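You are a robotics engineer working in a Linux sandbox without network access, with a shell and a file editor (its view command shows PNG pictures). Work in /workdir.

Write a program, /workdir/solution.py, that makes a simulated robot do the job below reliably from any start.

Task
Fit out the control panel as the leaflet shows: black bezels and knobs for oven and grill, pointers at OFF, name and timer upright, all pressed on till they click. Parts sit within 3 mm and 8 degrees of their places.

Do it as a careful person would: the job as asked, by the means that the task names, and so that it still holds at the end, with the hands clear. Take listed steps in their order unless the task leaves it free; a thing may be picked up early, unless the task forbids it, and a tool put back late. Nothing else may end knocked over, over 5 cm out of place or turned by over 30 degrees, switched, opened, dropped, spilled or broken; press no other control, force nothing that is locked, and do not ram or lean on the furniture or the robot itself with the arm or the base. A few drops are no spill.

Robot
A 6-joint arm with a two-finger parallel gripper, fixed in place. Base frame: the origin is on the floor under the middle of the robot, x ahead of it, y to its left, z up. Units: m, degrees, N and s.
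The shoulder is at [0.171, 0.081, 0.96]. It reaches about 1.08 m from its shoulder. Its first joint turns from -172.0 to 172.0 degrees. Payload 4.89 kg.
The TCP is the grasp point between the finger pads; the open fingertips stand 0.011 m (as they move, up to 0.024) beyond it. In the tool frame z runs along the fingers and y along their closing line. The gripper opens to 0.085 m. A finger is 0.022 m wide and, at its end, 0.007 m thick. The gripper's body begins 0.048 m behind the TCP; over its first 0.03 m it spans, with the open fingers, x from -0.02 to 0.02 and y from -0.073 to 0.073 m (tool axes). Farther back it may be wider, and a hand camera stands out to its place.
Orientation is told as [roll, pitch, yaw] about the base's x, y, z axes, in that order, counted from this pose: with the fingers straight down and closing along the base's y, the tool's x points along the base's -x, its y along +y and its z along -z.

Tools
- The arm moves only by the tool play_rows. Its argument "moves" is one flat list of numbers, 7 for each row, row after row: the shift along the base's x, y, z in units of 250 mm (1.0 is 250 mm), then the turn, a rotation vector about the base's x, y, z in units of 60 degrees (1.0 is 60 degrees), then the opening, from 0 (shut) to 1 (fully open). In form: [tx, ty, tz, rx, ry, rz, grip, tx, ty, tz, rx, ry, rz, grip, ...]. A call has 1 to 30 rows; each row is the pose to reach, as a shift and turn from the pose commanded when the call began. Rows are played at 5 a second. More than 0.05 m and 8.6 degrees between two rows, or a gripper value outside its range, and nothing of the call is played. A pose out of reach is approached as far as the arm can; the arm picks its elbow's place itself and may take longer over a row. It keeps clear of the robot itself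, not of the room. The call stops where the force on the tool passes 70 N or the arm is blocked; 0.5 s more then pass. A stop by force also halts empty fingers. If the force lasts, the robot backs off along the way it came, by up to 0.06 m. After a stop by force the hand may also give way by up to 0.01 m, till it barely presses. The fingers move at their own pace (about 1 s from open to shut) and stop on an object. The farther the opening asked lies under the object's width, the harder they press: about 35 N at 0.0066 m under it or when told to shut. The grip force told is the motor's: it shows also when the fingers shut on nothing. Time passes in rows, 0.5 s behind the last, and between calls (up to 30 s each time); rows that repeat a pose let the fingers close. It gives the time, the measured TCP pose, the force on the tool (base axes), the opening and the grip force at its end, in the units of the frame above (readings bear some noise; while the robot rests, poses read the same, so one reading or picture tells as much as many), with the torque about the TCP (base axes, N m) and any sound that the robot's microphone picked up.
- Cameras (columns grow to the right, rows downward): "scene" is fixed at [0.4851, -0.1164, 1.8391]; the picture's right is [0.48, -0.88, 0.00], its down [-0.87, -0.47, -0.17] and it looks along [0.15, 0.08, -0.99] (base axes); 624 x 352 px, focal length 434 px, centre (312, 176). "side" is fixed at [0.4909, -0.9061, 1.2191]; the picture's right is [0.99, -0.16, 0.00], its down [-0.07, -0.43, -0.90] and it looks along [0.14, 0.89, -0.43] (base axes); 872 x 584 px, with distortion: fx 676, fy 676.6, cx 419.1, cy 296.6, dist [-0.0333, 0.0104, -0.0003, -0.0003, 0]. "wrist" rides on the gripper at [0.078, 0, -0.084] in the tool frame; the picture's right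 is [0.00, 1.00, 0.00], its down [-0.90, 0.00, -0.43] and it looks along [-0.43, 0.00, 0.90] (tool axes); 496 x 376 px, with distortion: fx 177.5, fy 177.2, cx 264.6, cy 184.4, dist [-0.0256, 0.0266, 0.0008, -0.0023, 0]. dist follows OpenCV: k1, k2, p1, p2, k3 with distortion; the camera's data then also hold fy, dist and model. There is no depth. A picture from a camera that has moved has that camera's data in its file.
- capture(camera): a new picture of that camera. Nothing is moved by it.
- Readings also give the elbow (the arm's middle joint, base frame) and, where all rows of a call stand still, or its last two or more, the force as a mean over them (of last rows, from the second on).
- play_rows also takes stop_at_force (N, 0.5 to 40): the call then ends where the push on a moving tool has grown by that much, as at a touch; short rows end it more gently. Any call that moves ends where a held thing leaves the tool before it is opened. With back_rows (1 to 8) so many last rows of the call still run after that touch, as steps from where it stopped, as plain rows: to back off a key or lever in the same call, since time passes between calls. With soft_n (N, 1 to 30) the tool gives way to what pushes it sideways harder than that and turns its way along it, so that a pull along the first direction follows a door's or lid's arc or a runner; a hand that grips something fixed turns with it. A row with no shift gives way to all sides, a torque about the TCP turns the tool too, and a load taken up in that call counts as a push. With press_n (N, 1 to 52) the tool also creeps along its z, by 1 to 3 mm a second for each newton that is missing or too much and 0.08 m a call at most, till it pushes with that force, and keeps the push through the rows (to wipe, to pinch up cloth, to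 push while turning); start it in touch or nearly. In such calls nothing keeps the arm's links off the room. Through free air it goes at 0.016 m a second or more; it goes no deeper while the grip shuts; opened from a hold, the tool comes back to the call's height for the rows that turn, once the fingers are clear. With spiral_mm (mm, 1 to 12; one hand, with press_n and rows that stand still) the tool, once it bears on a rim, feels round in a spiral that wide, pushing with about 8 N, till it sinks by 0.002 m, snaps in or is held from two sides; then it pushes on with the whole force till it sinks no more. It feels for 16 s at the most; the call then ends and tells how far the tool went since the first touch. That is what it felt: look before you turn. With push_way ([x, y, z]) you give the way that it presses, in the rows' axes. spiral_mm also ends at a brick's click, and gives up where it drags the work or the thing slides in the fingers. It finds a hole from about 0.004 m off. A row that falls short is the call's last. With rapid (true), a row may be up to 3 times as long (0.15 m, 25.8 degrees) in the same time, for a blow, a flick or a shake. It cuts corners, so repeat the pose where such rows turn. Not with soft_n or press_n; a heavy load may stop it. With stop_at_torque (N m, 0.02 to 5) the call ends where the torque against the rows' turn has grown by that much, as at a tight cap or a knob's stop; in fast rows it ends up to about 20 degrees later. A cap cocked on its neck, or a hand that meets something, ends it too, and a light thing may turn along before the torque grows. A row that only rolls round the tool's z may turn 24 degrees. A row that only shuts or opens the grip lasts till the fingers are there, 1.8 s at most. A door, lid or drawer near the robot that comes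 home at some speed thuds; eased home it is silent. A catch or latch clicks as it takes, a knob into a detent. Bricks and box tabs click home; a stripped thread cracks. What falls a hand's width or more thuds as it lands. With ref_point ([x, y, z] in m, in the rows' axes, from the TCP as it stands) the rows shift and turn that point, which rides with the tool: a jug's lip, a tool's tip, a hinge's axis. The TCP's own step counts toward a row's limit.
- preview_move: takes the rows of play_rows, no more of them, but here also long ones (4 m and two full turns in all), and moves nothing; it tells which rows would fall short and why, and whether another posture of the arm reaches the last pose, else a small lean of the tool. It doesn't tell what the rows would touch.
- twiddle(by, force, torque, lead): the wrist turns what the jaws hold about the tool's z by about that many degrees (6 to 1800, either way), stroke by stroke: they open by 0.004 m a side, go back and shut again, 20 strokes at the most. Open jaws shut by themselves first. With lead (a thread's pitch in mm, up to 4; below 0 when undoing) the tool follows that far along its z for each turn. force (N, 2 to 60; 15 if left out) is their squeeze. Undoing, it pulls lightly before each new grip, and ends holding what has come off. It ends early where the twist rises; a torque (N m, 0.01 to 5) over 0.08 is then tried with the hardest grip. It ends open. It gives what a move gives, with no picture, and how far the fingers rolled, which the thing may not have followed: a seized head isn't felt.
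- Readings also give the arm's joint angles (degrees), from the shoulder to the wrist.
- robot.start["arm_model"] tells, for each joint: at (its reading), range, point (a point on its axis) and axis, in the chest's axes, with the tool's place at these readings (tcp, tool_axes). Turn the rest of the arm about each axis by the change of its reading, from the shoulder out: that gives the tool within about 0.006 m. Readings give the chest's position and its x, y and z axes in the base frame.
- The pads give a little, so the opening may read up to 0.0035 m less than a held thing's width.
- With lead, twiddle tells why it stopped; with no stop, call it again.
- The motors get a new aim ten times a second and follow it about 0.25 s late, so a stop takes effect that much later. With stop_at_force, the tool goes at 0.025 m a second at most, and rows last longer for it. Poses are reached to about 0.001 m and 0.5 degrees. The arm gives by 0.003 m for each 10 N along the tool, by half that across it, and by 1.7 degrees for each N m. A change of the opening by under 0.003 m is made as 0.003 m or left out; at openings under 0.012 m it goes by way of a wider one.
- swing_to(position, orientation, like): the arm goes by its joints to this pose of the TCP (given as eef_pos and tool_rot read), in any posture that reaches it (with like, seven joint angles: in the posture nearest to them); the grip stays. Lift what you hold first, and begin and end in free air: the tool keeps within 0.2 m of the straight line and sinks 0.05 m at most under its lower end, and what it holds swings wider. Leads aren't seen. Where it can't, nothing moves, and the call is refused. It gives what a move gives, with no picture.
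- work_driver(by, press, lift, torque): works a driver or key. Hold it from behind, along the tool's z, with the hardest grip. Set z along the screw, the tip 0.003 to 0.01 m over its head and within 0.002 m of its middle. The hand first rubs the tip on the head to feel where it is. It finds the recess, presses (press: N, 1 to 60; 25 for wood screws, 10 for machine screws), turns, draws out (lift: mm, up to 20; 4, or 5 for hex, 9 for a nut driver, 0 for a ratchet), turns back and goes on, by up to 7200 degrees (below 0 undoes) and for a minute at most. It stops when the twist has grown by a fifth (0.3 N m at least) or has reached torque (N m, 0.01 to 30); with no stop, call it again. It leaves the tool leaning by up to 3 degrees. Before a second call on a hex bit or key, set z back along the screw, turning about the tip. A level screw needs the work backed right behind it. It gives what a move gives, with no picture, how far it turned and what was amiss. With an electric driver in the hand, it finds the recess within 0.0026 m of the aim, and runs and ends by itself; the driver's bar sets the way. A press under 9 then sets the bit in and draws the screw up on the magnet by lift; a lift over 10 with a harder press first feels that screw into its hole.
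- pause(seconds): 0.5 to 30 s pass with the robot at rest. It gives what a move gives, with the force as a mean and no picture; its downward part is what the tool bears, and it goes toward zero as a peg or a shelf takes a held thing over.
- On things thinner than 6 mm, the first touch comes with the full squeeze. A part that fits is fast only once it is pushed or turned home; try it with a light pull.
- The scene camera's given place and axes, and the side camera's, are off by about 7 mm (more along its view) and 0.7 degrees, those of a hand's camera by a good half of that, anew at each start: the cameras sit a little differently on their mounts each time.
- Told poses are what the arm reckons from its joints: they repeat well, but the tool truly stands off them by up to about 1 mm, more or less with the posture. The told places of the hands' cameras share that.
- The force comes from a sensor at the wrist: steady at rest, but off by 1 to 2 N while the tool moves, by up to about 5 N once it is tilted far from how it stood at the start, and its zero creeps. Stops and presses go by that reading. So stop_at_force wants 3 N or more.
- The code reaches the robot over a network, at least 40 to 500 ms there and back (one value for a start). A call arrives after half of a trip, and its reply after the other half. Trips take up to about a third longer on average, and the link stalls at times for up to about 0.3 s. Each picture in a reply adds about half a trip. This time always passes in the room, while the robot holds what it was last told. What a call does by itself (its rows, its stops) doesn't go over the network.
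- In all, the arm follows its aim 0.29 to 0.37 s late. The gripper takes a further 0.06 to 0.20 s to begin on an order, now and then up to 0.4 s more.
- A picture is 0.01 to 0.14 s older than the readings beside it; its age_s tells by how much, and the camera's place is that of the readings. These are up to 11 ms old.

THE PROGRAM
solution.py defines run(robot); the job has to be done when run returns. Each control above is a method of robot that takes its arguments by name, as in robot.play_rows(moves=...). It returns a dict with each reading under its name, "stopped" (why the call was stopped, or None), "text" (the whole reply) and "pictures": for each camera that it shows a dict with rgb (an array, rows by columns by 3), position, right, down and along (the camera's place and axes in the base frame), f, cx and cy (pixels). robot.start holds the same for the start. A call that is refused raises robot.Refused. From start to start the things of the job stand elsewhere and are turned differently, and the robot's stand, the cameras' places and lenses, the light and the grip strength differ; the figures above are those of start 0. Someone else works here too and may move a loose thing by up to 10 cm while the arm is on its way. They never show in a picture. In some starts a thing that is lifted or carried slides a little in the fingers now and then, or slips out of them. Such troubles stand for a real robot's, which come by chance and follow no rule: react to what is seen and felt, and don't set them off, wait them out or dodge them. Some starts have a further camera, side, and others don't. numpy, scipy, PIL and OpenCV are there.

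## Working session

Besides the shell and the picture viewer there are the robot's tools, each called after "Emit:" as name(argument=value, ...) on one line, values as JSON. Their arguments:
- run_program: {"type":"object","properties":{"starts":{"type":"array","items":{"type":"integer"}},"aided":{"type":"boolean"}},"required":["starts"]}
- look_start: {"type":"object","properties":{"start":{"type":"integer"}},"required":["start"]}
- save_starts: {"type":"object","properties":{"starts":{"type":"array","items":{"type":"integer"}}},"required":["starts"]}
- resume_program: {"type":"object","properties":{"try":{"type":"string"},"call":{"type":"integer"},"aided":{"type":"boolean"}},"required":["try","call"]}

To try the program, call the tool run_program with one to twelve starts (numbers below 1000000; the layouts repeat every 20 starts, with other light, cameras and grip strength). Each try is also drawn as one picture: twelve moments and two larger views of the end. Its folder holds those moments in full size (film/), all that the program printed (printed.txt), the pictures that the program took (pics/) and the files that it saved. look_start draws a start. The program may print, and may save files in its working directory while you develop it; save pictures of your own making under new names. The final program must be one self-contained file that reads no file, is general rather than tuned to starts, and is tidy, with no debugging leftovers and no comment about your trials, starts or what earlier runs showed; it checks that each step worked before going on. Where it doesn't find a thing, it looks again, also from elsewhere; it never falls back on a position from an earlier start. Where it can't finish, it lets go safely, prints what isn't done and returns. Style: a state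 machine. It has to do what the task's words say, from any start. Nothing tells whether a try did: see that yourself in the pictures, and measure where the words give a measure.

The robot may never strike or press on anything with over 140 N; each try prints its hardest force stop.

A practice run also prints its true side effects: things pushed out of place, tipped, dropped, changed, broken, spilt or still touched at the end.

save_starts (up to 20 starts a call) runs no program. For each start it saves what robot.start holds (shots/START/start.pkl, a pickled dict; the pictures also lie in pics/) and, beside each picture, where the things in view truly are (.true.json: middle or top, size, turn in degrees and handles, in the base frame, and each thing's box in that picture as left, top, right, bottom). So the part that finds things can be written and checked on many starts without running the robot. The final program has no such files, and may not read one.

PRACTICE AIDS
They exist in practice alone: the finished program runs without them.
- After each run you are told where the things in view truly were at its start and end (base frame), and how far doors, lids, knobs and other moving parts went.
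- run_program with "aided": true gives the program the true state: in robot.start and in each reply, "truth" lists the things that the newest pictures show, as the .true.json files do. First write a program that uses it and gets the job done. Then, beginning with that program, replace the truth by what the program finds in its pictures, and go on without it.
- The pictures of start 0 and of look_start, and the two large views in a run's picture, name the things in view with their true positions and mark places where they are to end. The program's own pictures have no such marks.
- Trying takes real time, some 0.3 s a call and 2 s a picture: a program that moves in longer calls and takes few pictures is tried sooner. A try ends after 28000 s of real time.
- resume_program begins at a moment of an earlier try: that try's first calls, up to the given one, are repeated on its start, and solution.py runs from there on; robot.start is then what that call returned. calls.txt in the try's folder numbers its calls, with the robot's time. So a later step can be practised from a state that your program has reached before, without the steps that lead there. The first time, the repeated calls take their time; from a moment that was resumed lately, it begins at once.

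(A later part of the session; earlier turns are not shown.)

```bash
cd /workdir; cat src/70_bench* src/80_job* dev_hooks.py
```

```text
# ---------------------------------------------------------------- what is known of the table

@dataclass(eq=False)
class Seat:
    """The place of a part in the panel's frame (mm)."""

    kind: Kind
    place: tuple
    tries: int = 0
    filled: bool = False

    def __str__(self):
        return f"{self.kind.name} at {self.place[0]:.0f} mm along the panel"


def leaflet_order():
    """The seats in the order of the leaflet's steps; oven and grill are the two on the right."""
    dials = [(x, SPINDLE_ROW / MM, x > 100) for x in SPINDLES[::-1] / MM]
    return [Seat(BUTTON, (105, -37, 0)), Seat(TIMER, (105, 27, -12)), Seat(RED_LAMP, (260, 50, 0)),
            Seat(ORANGE_LAMP, (190, 50, 0)), Seat(NAME, (-120, 50, 0)),
            *[Seat(BLACK_BEZEL if black else BRASS_BEZEL, (x, y, 0)) for x, y, black in dials], Seat(FRAME, (105, 27, 0)),
            *[Seat(BLACK_KNOB if black else BRASS_KNOB, (x, y, 9)) for x, y, black in dials]]


class Bench:
    """The pictures taken so far, and the fixtures and parts found in them."""

    def __init__(self):
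        self.seats, self.loose, self.views, self.trays = leaflet_order(), [], [], []
        self.mount, self.panel, self.felt = np.eye(4), None, None

    def seat_pose(self, seat):
        return self.panel @ pose_of(np.array(seat.place) * MM)

    @property
    def fixtures(self):
        front = min([pose[0, 3] for _, pose in self.trays], default=self.panel[0, 3] - 0.2) - 0.115
        return [(TABLE, pose_of((front, self.panel[1, 3], TABLE_TOP))), (PANEL, self.panel), (LEAFLET, self.panel),
                *self.trays]

    def parts(self, without=None):
        fitted_parts = [Part(seat.kind, self.seat_pose(seat)) for seat in self.seats if seat.filled]
        return fitted_parts + [part for part in self.loose if part is not without]

    def things(self, without=None):
        return self.fixtures + shapes_of(self.parts(without))

    def terrain(self, without=None):
        return Terrain(self.panel, self.things(without))

    @property
    def wanted(self):
        return [kind for kind in KINDS if any(seat.kind is kind and not seat.filled for seat in self.seats)]

    def take_stock(self, first):
        """Calibrate the camera and find the panel, the trays and the parts in the views from `first` on."""
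        views = self.views[first:]
        panel, sightings = fit_panel(views, self.panel, (0.03, 0.008, 0.004), self.mount)
        trays = find_trays(views, panel) if sightings >= 20 else []
        if len(trays) < 2 and not self.trays:
            return False
        if len(trays) == 2:
            self.panel, self.trays, self.felt = panel, trays, felt_colour(views, trays)
        self.loose = []
        self.add_finds(first, plane_grid(self.panel @ pose_of((0.02, -0.13, TABLE_TOP - PANEL_TOP)), 0.58, 0.22, 2 * MM))
        return True

    def add_finds(self, first, grid):
        found = find_parts(self.views[first:], grid, self.wanted, self.fixtures, self.parts(), self.felt)
        self.loose += [replace(part, first_view=first) for part in found]

    def still_there(self, part, views):
        """False if these views see the place of a part and it isn't there."""
        views = best_views(views, part.middle, self.fixtures)
        if len(views) < 2:
            return True
        closeup = Closeup(views, part.middle, part.kind.radius + 0.012, self.things(part), self.felt)
        again = fitted(closeup, part.kind, [part.pose])
        dev_note("still", part.kind.name, again.colour, again.edges, differ(part.kind, again.pose, part.pose) / MM)  # DEV
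        return again.convincing and differ(part.kind, again.pose, part.pose) < 5 * MM

    def review(self, first, spot, reach):
        """Bring the parts round a spot up to date with the views from `first` on."""
        self.loose = [part for part in self.loose
                      if np.linalg.norm((part.middle - spot)[:2]) > reach or self.still_there(part, self.views[first:])]
        self.add_finds(first, plane_grid(pose_of((*spot[:2], TABLE_TOP)), reach, reach, 2 * MM))

    def examine(self, part):
        """The part as all views of it show it, in place of what was known; None if they show none."""
        seen = identify(self.views[part.first_view:], part.middle, self.wanted, self.fixtures, self.parts(part),
                        self.felt, guess=part)
        self.loose.remove(part)
        if seen:
            self.loose.append(replace(seen, first_view=part.first_view, failures=part.failures))
        return seen and self.loose[-1]

    def in_hand(self, view, kind, expected):
        """A held part as one view shows it: it can have slid and swung only between the pads."""
        x, y, z = view.tool[:3, :3].T
        closeup = Closeup([view], apply(expected, kind.middle), kind.radius + 0.015, self.things(), self.felt, 0.6 * MM)
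        freedom = np.array([(*x, 0, 0, 0), (*z, 0, 0, 0), (0, 0, 0, *y)])
        seen = fitted(closeup, kind, [expected], freedom=freedom)
        dev_hand(closeup, view, kind, expected, seen)  # DEV
        return seen


# ---------------------------------------------------------------- the state machine

LOOKOUTS = [(0.60, -0.05, 1.05), (0.62, 0.22, 1.05), (0.62, -0.30, 1.05)]
# Rows of camera places in the panel's frame: first x, last x, pictures, y, height over the floor, yaw of the hand.
SURVEY_ROWS = [(-0.31, 0.21, 5, -0.03, 0.94, 0), (0.45, -0.48, 10, -0.27, 0.94, 0),
               (-0.40, 0.53, 10, -0.14, 0.94, 180), (0.31, -0.21, 5, -0.01, 0.98, 180)]
MOST_TRIES, MOST_SURVEYS = 12, 5
HOVER, HEADROOM = 0.03, 0.012
NO_LOAD = np.zeros((0, 3))


class State(Enum):
    FIND_PANEL, SURVEY, CHOOSE, SEARCH, LOOK, GRASP, CARRY, SET_DOWN, INSERT, PRESS, INSPECT, DONE = range(12)


class Job:
    """Each state is a method that does one step, checks it and returns the next state."""

    def __init__(self, robot):
        self.robot, self.arm, self.bench = robot, Arm(robot), Bench()
        self.state, self.surveys = State.FIND_PANEL, 0
        self.seat = self.part = self.plan = self.terrain = self.lost_at = None
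        self.clicks_before = 0

    def run(self):
        while self.state is not State.DONE:
            dev_state(self)  # DEV
            self.state = getattr(self, self.state.name.lower())()

    # ------------------------------------------------------------ moves and pictures

    def picture(self, keep=True):
        view = View(self.robot.capture(camera="wrist")["pictures"]["wrist"], self.arm.tool, self.arm.opening,
                    self.bench.mount)
        if keep:
            self.bench.views.append(view)
        return view

    def shortfall(self, poses, load=NO_LOAD):
        """How much higher each pose has to be for the hand and its load to pass safely."""
        narrow, wide = sorted(round(opening, 3) for opening in (self.arm.opening, self.arm.grip if load is NO_LOAD else self.arm.opening))
        points = np.vstack([*hand_probes(wide, narrow)[1:], load])
        return HEADROOM - self.terrain.room(np.array(poses), points, [3])[0]

    def raised(self, pose, load=NO_LOAD):
        return shifted(pose, max(0, self.shortfall([pose], load)[0]) * UP)

    def travel(self, goal, load=NO_LOAD):
        """Go to a pose, no higher than it takes to clear everything on the way."""
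        start = self.arm.tool
        path = np.array([start] + straight_path(start, goal, 0.01))
        short = self.shortfall(path, load)
        height = (path[:, 2, 3] + short)[short > 0].max(initial=0)
        over_start, over_goal = (shifted(pose, max(0, height - pose[2, 3]) * UP) for pose in (start, goal))
        return self.arm.move(over_start, over_goal, goal)

    def picture_from(self, camera, yaw):
        """Take a picture with the camera at, or safely over, this place."""
        tool = leaning_pose(camera, CAMERA_IN_TOOL, yaw)
        if tool is not None:
            self.travel(self.raised(tool))
            self.picture()

    def back_off(self):
        self.arm.move(shifted(self.arm.tool, HOVER * backing(self.arm.tool)))

    def let_go(self, opening):
        self.arm.move_fingers(opening)
        self.back_off()

    def lose(self, place):
        """The part isn't where it should be: look for it round a place."""
        self.lost_at = place
        self.terrain = self.bench.terrain()
        return State.SEARCH

    @property
    def holding(self):
        width = self.plan.pinch.width * MM
        return self.arm.opening > 5 * MM if self.plan.pinch.rough else -5 * MM < self.arm.opening - width < 3 * MM

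    def plan_for(self, part):
        direct = part.legible and part.failures % 2 == 0
        return plan_move(self.bench.terrain(part), part, self.bench.seat_pose(self.seat), direct)

    def hover_pose(self):
        self.arm.grip = self.plan.start.opening
        return shifted(self.plan.tool, (HOVER + 0.01) * backing(self.plan.tool))

    # ------------------------------------------------------------ states

    def find_panel(self):
        views = [View(self.robot.start["pictures"]["scene"])]
        for lookout in LOOKOUTS:
            self.arm.move(pose_of(lookout, TOOL_DOWN))
            views.append(self.picture(keep=False))
            self.bench.panel = find_panel(views)
            if self.bench.panel is not None:
                return State.SURVEY
        return State.DONE

    def survey(self):
        """Picture the panel and both trays, from other places each time."""
        bench, first = self.bench, len(self.bench.views)
        if self.surveys == MOST_SURVEYS:
            return State.INSPECT if bench.trays else State.DONE
        offset = np.array([(0, 0), (0.05, 0.03), (-0.05, -0.03)][self.surveys % 3])
        self.surveys += 1
        self.terrain, self.arm.grip = bench.terrain(), FULL_OPENING
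        for first_x, last_x, count, y, height, yaw in SURVEY_ROWS:
            for x in np.linspace(first_x, last_x, count):
                place = apply(bench.panel, (*(offset + (x, y)), height - PANEL_TOP))
                self.picture_from(place, yaw + yaw_of(bench.panel))
        return State.CHOOSE if bench.take_stock(first) else State.SURVEY

    def choose(self):
        """Take the next seat in the leaflet's order, and a part for it that the hand can get at."""
        bench = self.bench
        self.seat = next((seat for seat in bench.seats if not seat.filled and seat.tries < MOST_TRIES), None)
        if self.seat is None:
            return State.INSPECT
        self.seat.tries += 1
        self.terrain = bench.terrain()
        parts = [part for part in bench.loose if part.kind is self.seat.kind]
        for self.part in sorted(parts, key=lambda part: (part.failures, round(-part.middle[2], 2), -part.edges)):
            self.plan = self.plan_for(self.part)
            if self.plan:
                return State.LOOK
        if parts:
            return self.lose(parts[0].middle)
        self.seat.tries += MOST_TRIES // 3
        return State.SURVEY

    def search(self):
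        """Picture the surroundings of the place where a part went missing."""
        first, self.arm.grip = len(self.bench.views), FULL_OPENING
        for x, y in ((0.02, -0.09), (0.02, 0.0), (0.02, 0.09), (-0.12, 0.09), (-0.12, 0.0), (-0.12, -0.09)):
            self.picture_from(np.array([*(self.lost_at[:2] + (x, y)), 0.95]), 0)
        self.bench.review(first, self.lost_at, 0.15)
        return State.CHOOSE

    def look(self):
        """Picture the part from near by, last from just over it, and plan the grasp on that."""
        bench, spot, first = self.bench, self.part.middle, len(self.bench.views)
        hover = self.hover_pose()
        aside = unit(hover[:3, 1] * (1, 1, 0))
        yaw = math.degrees(math.atan2(-aside[0], aside[1]))
        for side in (-1, 1):
            self.picture_from(spot + 0.07 * side * aside + 0.13 * UP, yaw)
        self.travel(self.raised(hover))
        self.picture()
        bench.review(first, spot, 0.08)
        near = [part for part in bench.loose if part.kind is self.seat.kind and np.linalg.norm(part.middle - spot) < 0.02]
        self.part = bench.examine(near[0]) if near else None
        if not self.part or self.part.kind is not self.seat.kind:
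            return self.lose(spot)
        dev_part(self)  # DEV
        self.plan, self.terrain = self.plan_for(self.part), bench.terrain()
        return State.GRASP if self.plan else State.CHOOSE

    def grasp(self):
        arm, plan = self.arm, self.plan
        self.travel(self.raised(self.hover_pose()))
        arm.feel_to(plan.tool, 7)
        if gap(arm.tool, plan.tool)[0] < 2.5 * MM:
            arm.move_fingers(0)
            if self.holding:
                self.bench.loose.remove(self.part)
                self.terrain = self.bench.terrain()
                plan.grasp = inverse(self.part.pose) @ shifted(arm.tool, (plan.tool - arm.tool)[:3, 3] @ np.outer(arm.tool[:3, 1], arm.tool[:3, 1]))
                return State.CARRY
        self.part.failures += 1
        self.let_go(plan.start.opening)
        return State.CHOOSE

    def carry(self):
        """Lift the part, bring it over its goal, and see how it sits in the fingers."""
        arm, plan, bench, kind = self.arm, self.plan, self.bench, self.part.kind
        local = apply(inverse(bench.panel) @ self.part.pose, kind.corners)
        under = (local[:, 1] + PANEL_SIZE[1] / 2).max() + 2 * MM
        if under > 0 and local[:, 2].max() < -8 * MM and np.abs(local[:, 0]).min() < PANEL_SIZE[0] / 2:
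            arm.feel_to(shifted(arm.tool, MM * UP - under * bench.panel[:3, 1]), 15)
        arm.feel_to(shifted(arm.tool, 0.016 * UP), 15)
        load = apply(inverse(plan.grasp), kind.edge_points[0])
        if self.holding:
            self.travel(self.raised(shifted(plan.goal.pose @ plan.grasp, 0.015 * UP), load), load)
        if not self.holding:
            return self.lose(arm.tool[:3, 3])
        view = self.picture(keep=False)
        bench.in_hand(view, kind, arm.tool @ inverse(plan.grasp))
        if plan.goal.seated:
            dev_panel(self, view)  # DEV
        return State.INSERT if plan.goal.seated else State.SET_DOWN

    def set_down(self):
        plan = self.plan
        self.arm.feel_to(shifted(plan.goal.pose @ plan.grasp, -2 * MM * UP), 4, 3 * MM)
        self.let_go(plan.goal.opening)
        self.bench.loose.append(Part(self.part.kind, plan.goal.pose, first_view=len(self.bench.views)))
        return State.CHOOSE

    def insert(self):
        """Lower the part into its seat, feeling round for it if it lands on the rim."""
        arm, plan = self.arm, self.plan
        goal, self.clicks_before = plan.goal.pose @ plan.grasp, arm.clicks
        if not arm.feel_to(goal, 5, 2.5 * MM) and arm.tool[2, 3] > goal[2, 3] + 2 * MM and self.holding:
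            arm.push_down(10, spiral_mm=5)
        dev_note("inserted", (arm.tool[:3, 3] - goal[:3, 3]) / MM)  # DEV
        self.let_go(plan.goal.opening)
        return State.PRESS

    def press(self):
        """Feel that the part is in its seat, and press it home with the fingertips."""
        arm, seat = self.arm, self.seat
        pose = self.bench.seat_pose(seat)
        home, arm.grip = plan_press(self.terrain, seat.kind, pose)
        self.travel(shifted(home, 0.014 * UP))
        if not arm.feel_to(shifted(home, -4 * MM * UP), 4, 2.5 * MM) and arm.tool[2, 3] < home[2, 3] + 7 * MM:
            for force in (30, 45):
                arm.push_down(force)
                dev_note("pressed", force, (arm.tool[:3, 3] - home[:3, 3]) / MM, arm.clicks - self.clicks_before)  # DEV
                clicked = arm.clicks > self.clicks_before or not seat.kind.clicks
                seat.filled = clicked and abs(arm.tool[2, 3] - home[2, 3]) < 2.5 * MM
                if seat.filled:
                    break
        arm.move(shifted(arm.tool, HOVER * UP))
        return State.CHOOSE if seat.filled else self.lose(pose[:3, 3])

    def inspect(self):
        self.terrain, self.arm.grip = self.bench.terrain(), FULL_OPENING
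        for x in np.linspace(-0.27, 0.27, 6):
            self.picture_from(apply(self.bench.panel, (x, -0.05, 0.18)), -90)
        return State.DONE


def run(robot):
    job = Job(robot)
    job.run()
    for seat in job.bench.seats:
        if not seat.filled:
            print("Not done:", seat)


import time, pickle, resource
_T = dict(t=0, n=0, k=0)
def _f(x):
    if isinstance(x, (np.ndarray, list, tuple)): return '(' + ' '.join(_f(v) for v in x) + ')'
    if isinstance(x, (float, np.floating)): return f'{x:.2f}' if abs(x) < 1 else f'{x:.1f}'
    return str(x)
_LOG = []
def dev_note(*a):
    open('log.txt', 'a').write('    ' + ' '.join(_f(x) for x in a) + '\n')
def dev_call(arm, poses, options, reply):
    _T['t'] = reply['time_s']; _T['n'] += 1
    heard = [l for l in reply['text'].splitlines() if l.startswith('heard')]
    dev_note('call', len(poses), {k: v for k, v in options.items() if k != 'push_way'} or '', 'err', (arm.tool[:3, 3] - poses[-1][:3, 3]) / MM, gap(arm.tool, poses[-1])[1], 'F', reply['force'], 'w', arm.opening / MM, str(reply['stopped'] or '')[:150], *heard)
    if 'spiral_mm' in options: dev_note(reply['text'][:400].replace('\n', ' | '))
def dev_state(job):
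    s = f"{_T['t']:.0f}s cpu{time.process_time():.0f} {job.state.name} {job.seat or ''}"
    if job.state is State.GRASP:
        pl = job.plan; g = pl.goal.pose @ pl.grasp
        s += f" pinch{job.part.kind.pinches.index(pl.pinch)} cost{pl.cost:.1f} lean{angle_between(pl.tool[:3,2],-UP):.0f}>{angle_between(g[:3,2],-UP):.0f} open{pl.start.opening*1000:.0f} " + (f"rise{(pl.goal.pose[2,3]-job.bench.seat_pose(job.seat)[2,3])*1000:.1f}" if pl.goal.seated else 'REST')
    if job.state is State.INSPECT: s += f" rss{resource.getrusage(0).ru_maxrss//1024}"
    open('log.txt', 'a').write(s + '\n')
    if job.state in (State.SEARCH, State.SURVEY, State.INSPECT): print(s)
    if job.state is State.CHOOSE and not _T.get('dumped') == job.surveys:
        _T['dumped'] = job.surveys
        for q in job.bench.loose: dev_note('found', q.kind.name, q.middle * 1000, angle_between(q.pose[:3, 2], UP), q.colour, q.edges, q.level, q.legible)
def _draw(cu, items, zoom=3):
    im = cv2.resize(np.clip(cu.colours, 0, 255).astype(np.uint8), None, fx=zoom, fy=zoom, interpolation=cv2.INTER_CUBIC)
    for shape, pose, col in items:
        a = shape.seen_from(pose, cu.eyes); pts = shape.aspects[0][a] @ pose[:3, :3].T + pose[:3, 3]
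        px, _, ok = cu.locate(cu.matrices, pts)
        for p in px[ok]:
            x, y = np.round((p + 0.5) * zoom - 0.5).astype(int); im[max(y, 0):y + 2, max(x, 0):x + 2] = col
    return np.hstack(np.split(im, len(cu.eyes)))
def _save(name, im):
    _T['k'] += 1; n = f"d{_T['k']:03d}_{name.replace(' ', '_')}.png"; cv2.imwrite(n, np.ascontiguousarray(im[..., ::-1])); return n
def dev_part(job):
    q, b = job.part, job.bench
    cu = Closeup(best_views(b.views[q.first_view:], q.middle, b.fixtures), q.middle, q.kind.radius + 0.012, b.things(q), b.felt)
    dev_note('part', q.kind.name, q.middle * 1000, 'tilt', angle_between(q.pose[:3, 2], UP), 'yaw', yaw_of(q.pose), q.colour, q.edges, q.level, q.legible, _save('look_' + q.kind.name, _draw(cu, [(q.kind, q.pose, (0, 255, 255))], 2)))
def dev_hand(cu, view, kind, expected, seen):
    R = view.tool[:3, :3]
    d = (seen.middle - apply(expected, kind.middle)) @ R / MM
    a = Rotation.from_matrix(seen.pose[:3, :3] @ expected[:3, :3].T).as_rotvec(degrees=True) @ R
    n = _save('hand_' + kind.name, np.hstack([_draw(cu, [(kind, expected, (255, 0, 255))]), _draw(cu, [(kind, seen.pose, (0, 255, 255))])]))
    dev_note('hand', kind.name, 'shift', d, 'turn', a, seen.colour, seen.edges, n)
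def dev_panel(job, view):
    b = job.bench; p, n = fit_panel([view], b.panel, (0.004, 0.004))
    dev_note('local panel', n, (apply(p, np.array(job.seat.place) * MM) - b.seat_pose(job.seat)[:3, 3]) / MM, yaw_of(p) - yaw_of(b.panel))
_run = run
def run(robot):
    job = Job(robot)
    try:
        job.run()
    finally:
        b = job.bench
        pickle.dump(dict(panel=b.panel, mount=b.mount, trays=[p for _, p in b.trays], felt=b.felt, views=[{k: v for k, v in w.__dict__.items() if k != 'cover'} for w in b.views]), open('bench.pkl', 'wb'))
    print('undone', [str(s) for s in b.seats if not s.filled], 'tries', [s.tries for s in b.seats])
```

```bash
cd /workdir; cat src/20_view* src/30_panel* src/40_shapes* src/42_parts*
```

```text
# ---------------------------------------------------------------- pictures

class View:
    """A picture with its camera.  Hand pictures share `mount`, the correction of the camera's told place."""

    def __init__(self, picture, tool=None, opening=0.0, mount=None):
        self.rgb = np.ascontiguousarray(picture["rgb"], np.uint8)
        axes = np.array([picture["right"], picture["down"], picture["along"]], float).T
        self.told = pose_of(picture["position"], Rotation.from_matrix(axes).as_matrix())
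        self.focal = np.array([picture["f"], picture.get("fy", picture["f"])], float)
        self.centre = np.array([picture["cx"], picture["cy"]], float) - 0.5
        self.dist = np.array(picture.get("dist", np.zeros(5)), float)
        self.tool, self.opening, self.mount = tool, opening, mount
        self.cover = None

    @property
    def camera(self):
        return self.told if self.mount is None else self.told @ self.mount

    def project(self, points, camera=None):
        """Pixels of world points; points far outside the field of view land off the picture."""
        local = apply(inverse(self.camera if camera is None else camera), points)
        depth = np.maximum(local[..., 2], 1e-6)
        x, y = np.clip(local[..., 0] / depth, -3, 3), np.clip(local[..., 1] / depth, -3, 3)
        k1, k2, p1, p2, k3 = self.dist
        r2 = x * x + y * y
        radial = 1 + r2 * (k1 + r2 * (k2 + r2 * k3))
        bent = np.stack([x * radial + 2 * p1 * x * y + p2 * (r2 + 2 * x * x),
                         y * radial + p1 * (r2 + 2 * y * y) + 2 * p2 * x * y], -1)
        return bent * self.focal + self.centre

    def hand_cover(self):
        """Mask of the pixels in which the hand shows."""
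        if self.cover is None:
            self.cover = np.zeros(self.rgb.shape[:2], np.uint8)
            for solid in hand_solids(self.opening) if self.tool is not None else []:
                points = apply(self.tool, ((solid[:, None] + solid[None]) / 2).reshape(-1, 3))
                corners = np.round(np.clip(self.project(points), -2000, 2000)).astype(np.int32)
                cv2.fillConvexPoly(self.cover, cv2.convexHull(corners), 1)
            self.cover = cv2.dilate(self.cover, np.ones((7, 7), np.uint8))
            self.cover[:2], self.cover[-2:], self.cover[:, :2], self.cover[:, -2:] = 1, 1, 1, 1
        return self.cover

    def sample(self, points):
        """Colours at a grid of world points, and whether each of them is in clear sight."""
        pixels = np.clip(self.project(points), -9, 2000).astype(np.float32)
        colours = cv2.remap(self.rgb, pixels, None, cv2.INTER_CUBIC, borderMode=cv2.BORDER_REPLICATE)
        return colours, cv2.remap(self.hand_cover(), pixels, None, cv2.INTER_NEAREST, borderValue=1) == 0


def plane_grid(pose, half_x, half_y, step):
    """World points on the xy plane of a pose: rows run along its y, columns along its x."""
    nx, ny = round(half_x / step), round(half_y / step)
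    x, y = np.meshgrid(np.arange(-nx, nx + 1) * step, np.arange(-ny, ny + 1) * step)
    return apply(pose, np.stack([x, y, 0 * x], -1))


def find_rectangle(evidence, grid, size, yaws, band):
    """Pose and score of the rectangle that has the most evidence just inside its border and the least outside."""
    step = float(np.linalg.norm(grid[0, 1] - grid[0, 0]))
    reach = size[0] / 2 + band + 0.02
    best = (-np.inf, None)
    for yaw in yaws:
        local = np.abs(plane_grid(flat_pose(0, 0, 0, -yaw), reach, reach, step))
        outside = np.maximum(local[..., 0] - size[0] / 2, local[..., 1] - size[1] / 2)
        kernel = -np.sin(math.pi * np.clip(outside / band, -1, 1))
        score = cv2.filter2D(evidence, -1, np.float32(kernel / np.abs(kernel).sum()))
        spot = np.unravel_index(score.argmax(), score.shape)
        if score[spot] > best[0]:
            best = (score[spot], flat_pose(*grid[spot], yaw))
    return best[1], best[0]


def colour_evidence(views, grid, test):
    """Mean vote of the views, from -1 to 1, that a grid point has a colour."""
    total, count = np.zeros(grid.shape[:2], np.float32), np.zeros(grid.shape[:2], np.float32)
    for view in views:
        colours, seen = view.sample(grid)
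        colours = colours.astype(np.float32)
        seen &= colours.sum(-1) > 90
        total += np.clip(test(*np.moveaxis(colours / (colours.sum(-1, keepdims=True) + 1), -1, 0)), -1, 1) * seen
        count += seen
    return total / np.maximum(count, 1)


# ---------------------------------------------------------------- the panel and the camera's calibration

PANEL_SIZE = (0.598, 0.140)
SPINDLES = np.array([-260, -190, -120, -50, 20, 190, 260]) * MM
SPINDLE_ROW = -20 * MM
PRINT_HEIGHT = 0.3 * MM
# The white print as (x, y, half width, half height) in the panel's frame: ticks, OFFs, names.
PRINT = np.array([(x, 10.0, 1.2, 3.0) for x in SPINDLES / MM] +
                 [(x - 0.9, 19.6, 11.0, 4.0) for x in SPINDLES / MM] +
                 [(-120.0, -58.0, 19.5, 3.5), (103.7, -58.0, 16.0, 3.5), (190.4, -58.0, 14.0, 3.5),
                  (258.4, -58.0, 14.0, 3.5)]) * MM
LONG_PRINT = np.array([(x, -58.0, 27.0, 3.5) for x in (-260, -190, -50, 20)]) * MM


def find_panel(views):
    """Rough pose of the blue panel, or None."""
    grid = plane_grid(flat_pose(0.8, 0, PANEL_TOP, 0), 0.5, 0.7, 0.005)
    blue = colour_evidence(views, grid, lambda r, g, b: np.minimum(b - g + 0.045, b - r + 0.11) / 0.03)
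    pose, score = find_rectangle(blue, grid, PANEL_SIZE, range(-115, -64), 0.04)
    return pose if score > 0.4 else None


def read_print(view, panel, search):
    """Where the pieces of print show in a view: (index into PRINT, pixel) for those in clear sight."""
    step, half_x, half_y = 0.5 * MM, 0.33, 0.10
    plane = panel @ pose_of((0, 0, PRINT_HEIGHT))
    grid = plane_grid(plane, half_x, half_y, step)
    colours, seen = view.sample(grid)
    rays = grid - view.camera[:3, 3]
    seen &= np.linalg.norm(rays, axis=-1) ** 2 < 0.42 * -rays[..., 2]
    red = np.ascontiguousarray(colours[..., 0])
    ground = cv2.medianBlur(red, 41).astype(np.float32)
    white = (red - ground) / (ground + 8) * seen

    def window(x, y, half_width, half_height):
        return (slice(max(0, round((y - half_height + half_y) / step)), round((y + half_height + half_y) / step) + 1),
                slice(max(0, round((x - half_width + half_x) / step)), round((x + half_width + half_x) / step) + 1))

    layout = np.zeros_like(white)
    for piece in np.vstack([PRINT, LONG_PRINT]):
        layout[window(*piece)] = 1
    layout -= cv2.blur(layout, (21, 21))
    n = round(search / step)
    match = cv2.matchTemplate(np.clip(white, 0, 0.6), layout[n:-n, n:-n], cv2.TM_CCORR)
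    shift = (np.array(np.unravel_index(match.argmax(), match.shape))[::-1] - n) * step
    found = []
    for index, (x, y, half_width, half_height) in enumerate(PRINT):
        spot = expected = np.array([x, y]) + shift
        for _ in range(4):
            rows, columns = window(*spot, half_width + 3.5 * MM, half_height + 1.7 * MM)
            patch = white[rows, columns]
            if not seen[rows, columns].all() or patch.max() < 0.15 or patch.min() < -0.45:
                break
            weights = np.clip(patch - 0.15 * patch.max(), 0, None)
            moments = cv2.moments(weights)
            spot = np.array([columns.start + moments["m10"] / moments["m00"],
                             rows.start + moments["m01"] / moments["m00"]]) * step - (half_x, half_y)
        else:
            clean_border = np.concatenate([weights[:, 0], weights[:, -1]]).mean() < 0.05 * weights.max()
            if clean_border and np.linalg.norm(spot - expected) < min(search, 5 * MM):
                found.append((index, view.project(apply(plane, [*spot, 0]))))
    return found


def fit_panel(views, panel, searches, mount=None):
    """Refine the panel's pose on its print, and with it `mount` (in place) if that is given.

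    Returns the pose and the number of sightings that agree with it."""
    marks = np.column_stack([PRINT[:, :2], np.full(len(PRINT), PRINT_HEIGHT)])
    agreeing = 0
    for search in searches:
        sightings = [(view, read_print(view, panel, search)) for view in views]
        sightings = [(view, [i for i, _ in found], np.array([p for _, p in found]))
                     for view, found in sightings if len(found) >= 2]
        if not sightings:
            return panel, 0

        def unpack(x):
            change = np.eye(4) if mount is None else pose_of(x[3:6], Rotation.from_rotvec(x[6:]).as_matrix())
            return panel @ flat_pose(x[0], x[1], 0, math.degrees(x[2])), change

        def misfit(x):
            pose, change = unpack(x)
            errors = [(view.project(apply(pose, marks[indices]), view.camera @ change) - pixels).ravel()
                      for view, indices, pixels in sightings]
            return np.concatenate(errors + [x * 10])

        fit = least_squares(misfit, np.zeros(3 if mount is None else 9), loss="cauchy", f_scale=search / 0.012,
                            x_scale=MM)
        panel, change = unpack(fit.x)
        if mount is not None:
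            mount[:] = mount @ change
        agreeing = int((np.linalg.norm(fit.fun[:-len(fit.x)].reshape(-1, 2), axis=1) < 1.0).sum())
    return panel, agreeing



# ---------------------------------------------------------------- shapes

BRASS, BLACK, WHITE, RED, ORANGE, WOOD, FELT, ENAMEL, KNOWN = range(9)


def lathed(*profile, x=0.0, y=0.0, sides=24):
    """Corner points of a turned piece, from (radius, height) pairs in mm."""
    angles = (np.arange(sides) + 0.5) * 2 * math.pi / sides
    return np.array([(x + r * math.cos(a), y + r * math.sin(a), z) for r, z in profile for a in angles]) * MM


def block(length, width, bottom, top, x=0.0, y=0.0, bevel=0.0):
    """Corner points of a box given in mm."""
    levels = sorted({(bottom, bevel), (bottom + bevel, 0), (top - bevel, 0), (top, bevel)})
    return np.array([(x + a * (length / 2 - inset), y + b * (width / 2 - inset), z)
                     for a in (-1, 1) for b in (-1, 1) for z, inset in levels]) * MM


class Solid:
    """A convex piece of one material."""

    def __init__(self, points, material=KNOWN):
        hull = ConvexHull(points)
        self.points, self.material = points, material
        self.planes = np.unique(hull.equations.round(7), axis=0).astype(np.float32)
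        self.edges = []
        for face, neighbours in enumerate(hull.neighbors):
            for corner, other in enumerate(neighbours):
                normals = hull.equations[[face, other], :3]
                if face < other and normals[0] @ normals[1] < 0.9999:
                    self.edges.append((*points[np.delete(hull.simplices[face], corner)], *normals))

    def span(self, origins, rays):
        """How far along each ray it enters and leaves the piece."""
        outside = np.float32(origins) @ self.planes[:, :3].T + self.planes[:, 3]
        rate = np.float32(rays) @ self.planes[:, :3].T
        reach = -outside / np.where(np.abs(rate) < 1e-9, 1e-9, rate)
        return np.where(rate <= -1e-9, reach, -np.inf).max(-1), np.where(rate > -1e-9, reach, np.inf).min(-1)


def sphere_points(count):
    height = 1 - (2 * np.arange(count) + 1) / count
    around, radius = np.arange(count) * math.pi * (3 - math.sqrt(5)), np.sqrt(1 - height ** 2)
    return np.column_stack([radius * np.cos(around), radius * np.sin(around), height])


def frame_along(direction):
    """A rotation whose z axis is this direction."""
    z = unit(direction)
    x = unit(np.cross(z, (0, 1, 0) if abs(z[1]) < 0.8 else (1, 0, 0)))
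    return np.column_stack([x, np.cross(z, x), z])


def evenly(weights, count):
    """Indices that sample a list evenly by its weights."""
    return np.searchsorted(np.cumsum(weights), (np.arange(count) + 0.5) / count * weights.sum())


class Shape:
    """Convex pieces less an optional hole, with the edges and faces that show from each direction."""

    DIRECTIONS = sphere_points(400)
    EDGE_SAMPLES, FACE_SAMPLES = 128, 96
    hole, loose = None, False

    def __init__(self, *solids):
        self.solids = list(solids)

    @cached_property
    def corners(self):
        return np.vstack([solid.points for solid in self.solids])

    @cached_property
    def middle(self):
        return (self.corners.min(0) + self.corners.max(0)) / 2

    @cached_property
    def radius(self):
        return float(np.linalg.norm(self.corners - self.middle, axis=1).max())

    def cast(self, origins, rays, solids=None):
        """Distance along each ray to the shape (inf for a miss) and the material met."""
        distance, material = np.full(rays.shape[:-1], np.inf, np.float32), np.full(rays.shape[:-1], KNOWN, np.uint8)
        into, out_of = self.hole.span(origins, rays) if self.hole else (np.inf, -np.inf)
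        for solid in solids or self.solids:
            enter, leave = solid.span(origins, rays)
            enter = np.maximum(enter, 0)
            enter = np.where((into <= enter) & (enter < out_of), out_of, enter)
            nearer = (enter < leave) & (enter < distance)
            distance[nearer], material[nearer] = enter[nearer], solid.material
        return distance, material

    @cached_property
    def edge_points(self):
        """Points along all edges: place, tangent, the normals of the two faces, and the length they stand for."""
        samples = []
        for solid in self.solids + ([self.hole] if self.hole else []):
            for start, end, first, second in solid.edges:
                length = np.linalg.norm(end - start)
                count = math.ceil(length / (0.06 * self.radius))
                samples += [(start + (end - start) * (i + 0.5) / count, (end - start) / length, first, second,
                             length / count) for i in range(count)]
        return [np.array(column) for column in zip(*samples)]

    def aspect(self, direction):
        """Samples of the edges and the faces that show from a direction, with their length and area."""
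        standoff = 0.12 + 2 * self.radius
        eye = self.middle + standoff * direction
        points, tangents, first, second, lengths = self.edge_points
        rays = unit(eye - points)
        crease = (first * second).sum(1) < 0.8
        outline = (first * rays).sum(1) * (second * rays).sum(1) < 0
        weights = lengths * np.linalg.norm(np.cross(tangents, rays), axis=1) * (crease | outline)
        some = weights > 0
        weights[some] *= np.isinf(self.cast(points[some] + 0.4 * MM * rays[some], rays[some])[0])
        picks = evenly(weights, self.EDGE_SAMPLES)
        facing = pose_of(eye, frame_along(-direction))
        local = apply(inverse(facing), self.corners)
        low, high = (local[:, :2] / local[:, 2:]).min(0), (local[:, :2] / local[:, 2:]).max(0)
        spread = np.column_stack([(np.arange(377) + 0.5) / 377, np.arange(377) * 233 / 377 % 1])
        rays = np.column_stack([low + spread * (high - low), np.ones(377)]) @ facing[:3, :3].T
        distance, material = self.cast(eye, rays)
        hits = np.flatnonzero(np.isfinite(distance))
        area = np.prod(high - low) * standoff ** 2 * len(hits) / 377
        hits = hits[np.argsort(material[hits], kind="stable")][evenly(np.ones(len(hits)), self.FACE_SAMPLES)]
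        return (points[picks], tangents[picks], weights.sum(),
                eye + rays[hits] * distance[hits, None], material[hits], area)

    @cached_property
    def aspects(self):
        return [np.array(column, np.float32) for column in zip(*map(self.aspect, self.DIRECTIONS))]

    def seen_from(self, poses, eyes):
        """Index into `aspects` for each pose and eye."""
        return ((apply(inverse(poses), eyes) - self.middle) @ self.DIRECTIONS.T).argmax(-1)


# ---------------------------------------------------------------- the parts
# A part's frame is that of the panel once it is fitted: z out of the panel, y toward OFF and the top of its print.

X, Y, Z = np.eye(3)
FACE_UP, FACE_DOWN = (0, 0, 1), (0, 0, -1)
ON_SIDES, ON_ENDS = [(0, 1, 0), (0, -1, 0)], [(1, 0, 0), (-1, 0, 0)]
LEANING = [(0, 0.6, 1), (0.6, 0, 1), (0, -0.6, 1), (-0.6, 0, 1)]


def half_turns(height):
    """The moves that leave a box as it was whose centre is at this height (mm)."""
    centre = UP * height * MM
    rotations = [np.eye(3)] + [turn(axis, 180) for axis in np.eye(3)]
    return [pose_of(centre - rotation @ centre, rotation) for rotation in rotations]


@dataclass(eq=False)
class Pinch:
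    """A way to hold a part: the axis along which the jaws close, the width between them, and two corners
    of the patch, midway between the jaws, on which they may bear (all in mm)."""

    axis: np.ndarray
    width: float
    low: tuple
    high: tuple
    handicap: float = 0.0
    rough: bool = False  # the part may swivel in it, so it only serves to move the part into the open


def round_pinches(cap_width, cap_top, stem_width, top):
    """Pinches for a cap on a stem: across the cap, across the stem, and askew or end to end as it lies."""
    askew = [Pinch(turn(Y, angle) @ X, cap_width + 3, (0, -2, 5), (0, 2, 5), 3, True) for angle in (-50, -25, 25, 50)]
    return [Pinch(X, cap_width, (0, 0, 0), (0, 0, cap_top)), Pinch(X, stem_width, (0, 0, -8), (0, 0, -1), 0.5),
            Pinch(Z, top + 10, (-2, -2, top / 2 - 5), (2, 2, top / 2 - 5), 2, True), *askew]


@dataclass(eq=False)
class Kind(Shape):
    """One kind of part.  Ways of lying are given as the direction in its frame that points up."""

    name: str
    solids: list
    pinches: list
    rests: list                     # the ways in which it lies still on level ground
    other_ups: list                 # further ways of lying that are looked for
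    twins: list = None              # moves that leave its body as it was; None for any turn about its z
    hole: Solid = None
    lettering: tuple = ()           # lines on its face: text, left, right, bottom, top (mm), 1 if light, -1 if dark
    press_openings: tuple = (0, 0)  # of the fingers that press it home, with the jaws along x and along y
    clicks: bool = True
    loose = True

    def resting(self, rotation):
        """Poses with this rotation and the middle over the origin, on the plane z = 0 or with the stem sunk in it."""
        x, y, _ = -rotation @ self.middle
        standing = -(self.corners @ rotation[2]).min()
        sunk = rotation[2, 2] > 0.999 and standing > MM
        return [pose_of((x, y, z), rotation) for z in ([standing, 0] if sunk else [standing])]

    @cached_property
    def lying(self):
        """Rough poses for all ways of lying."""
        ups = []
        for up in unit(np.array(self.rests + self.other_ups, float)):
            if all(twin[:3, :3] @ up @ other < 0.98 for other in ups for twin in self.twins or [np.eye(4)]):
                ups.append(up)
        return np.array([pose for up in ups for yaw in range(0, 1 if not self.twins and abs(up[2]) == 1 else 360, 24)
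                         for pose in self.resting(turn(UP, yaw) @ frame_along(up).T)])


def lamp_kind(name, colour):
    return Kind(name, [Solid(lathed((8, 0), (8, 4)), BRASS),
                       Solid(lathed((7, 4), (7, 10), (5.2, 11.5), (2, 12.5)), colour),
                       Solid(lathed((2.8, -10), (4, -8), (4, 0)), BLACK)],
                round_pinches(15.5, 10, 8, 12.5), rests=[ON_SIDES[0], (0, 1, -0.17)], other_ups=[FACE_UP])


def bezel_kind(name, colour):
    return Kind(name, [Solid(lathed((27, 0), (27, 7), (25, 9), sides=36), colour)],
                [Pinch(X, 54, (0, 0, 0), (0, 0, 7))], rests=[FACE_UP], other_ups=[(0, 0.4, 1), ON_SIDES[0]],
                hole=Solid(lathed((11, -0.05), (11, 9.05))), press_openings=(30, 30), clicks=False)


def knob_kind(name, colour, stripe):
    bar = [(side * (x - inset), y - math.copysign(inset, y), z) for z, inset in ((14, 0), (28, 0.7))
           for x, y in ((6.5, -17), (6.5, 9), (2.6, 21.2)) for side in (-1, 1)]
    return Kind(name, [Solid(lathed((19.5, 0), (19.5, 3.5)), colour),
                       Solid(lathed((18, 3.5), (18, 12), (16.5, 14)), colour), Solid(np.array(bar) * MM, colour),
                       Solid(block(3, 19, 27.9, 28.1, y=9.5), stripe)],
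                [Pinch(X, 13, (0, -15, 15), (0, 9, 28)), Pinch(X, 38, (0, 0, 0), (0, 0, 12), 1.5)],
                rests=[FACE_UP], other_ups=[*LEANING, FACE_DOWN, (1, 0, -1), (-1, 0, -1)], twins=[np.eye(4)])


BUTTON = Kind("button", [Solid(lathed((11, 0), (11, 4)), BRASS),
                         Solid(lathed((10, 4), (10, 10.5), (7, 13), (3, 14)), WHITE),
                         Solid(lathed((4, -10), (5, -8), (5, 0)), BLACK)],
              round_pinches(21.5, 10.5, 10, 14), rests=[ON_SIDES[0], FACE_UP, FACE_DOWN], other_ups=[])
TIMER = Kind("timer", [Solid(block(56, 30, 0, 22, bevel=1.3), BLACK)],
             [Pinch(Y, 30, (-28, 0, 0), (28, 0, 22)), Pinch(X, 56, (0, -15, 0), (0, 15, 22), 0.2),
              Pinch(Z, 22, (-28, -15, 11), (28, 15, 11), 0.2)],
             rests=[FACE_UP, FACE_DOWN, *ON_SIDES, *ON_ENDS], other_ups=LEANING, twins=half_turns(11),
             lettering=(("12:00", -19, 19, -3, 8.5, 1), ("TIMER", -9.5, 9.5, -10.5, -5.5, 1)))
NAME = Kind("name plate", [Solid(block(80, 20, 0, 8, bevel=0.7), BRASS),
                           *[Solid(lathed((2.5, -10), (2.5, 0), x=x, sides=12), BRASS) for x in (-30, 30)]],
            [Pinch(Y, 20, (-40, 0, 0), (40, 0, 8)), Pinch(X, 80, (0, -10, 0), (0, 10, 8)),
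             Pinch(Z, 8, (-25, -10, 4), (25, 10, 4), 0.5)],
            rests=[FACE_UP, FACE_DOWN, *ON_SIDES], other_ups=LEANING, twins=half_turns(4),
            lettering=(("ELDERVANE", -32.5, 32, -3.2, 4.2, -1),))
FRAME = Kind("timer frame", [Solid(block(69, 43, 0, 11), BRASS)],
             [Pinch(Y, 43, (-34, 0, 0), (34, 0, 11)), Pinch(X, 69, (0, -21, 0), (0, 21, 11), 0.1)],
             rests=[FACE_UP], other_ups=[LEANING[0], ON_SIDES[0]], twins=half_turns(5.5),
             hole=Solid(block(57, 31, -0.05, 11.05)), press_openings=(57, 31))
RED_LAMP, ORANGE_LAMP = lamp_kind("red lamp", RED), lamp_kind("orange lamp", ORANGE)
BLACK_BEZEL, BRASS_BEZEL = bezel_kind("black bezel", BLACK), bezel_kind("brass bezel", BRASS)
BLACK_KNOB, BRASS_KNOB = knob_kind("black knob", BLACK, WHITE), knob_kind("brass knob", BRASS, BLACK)
KINDS = [BUTTON, TIMER, RED_LAMP, ORANGE_LAMP, NAME, BLACK_BEZEL, BRASS_BEZEL, FRAME, BLACK_KNOB, BRASS_KNOB]
```

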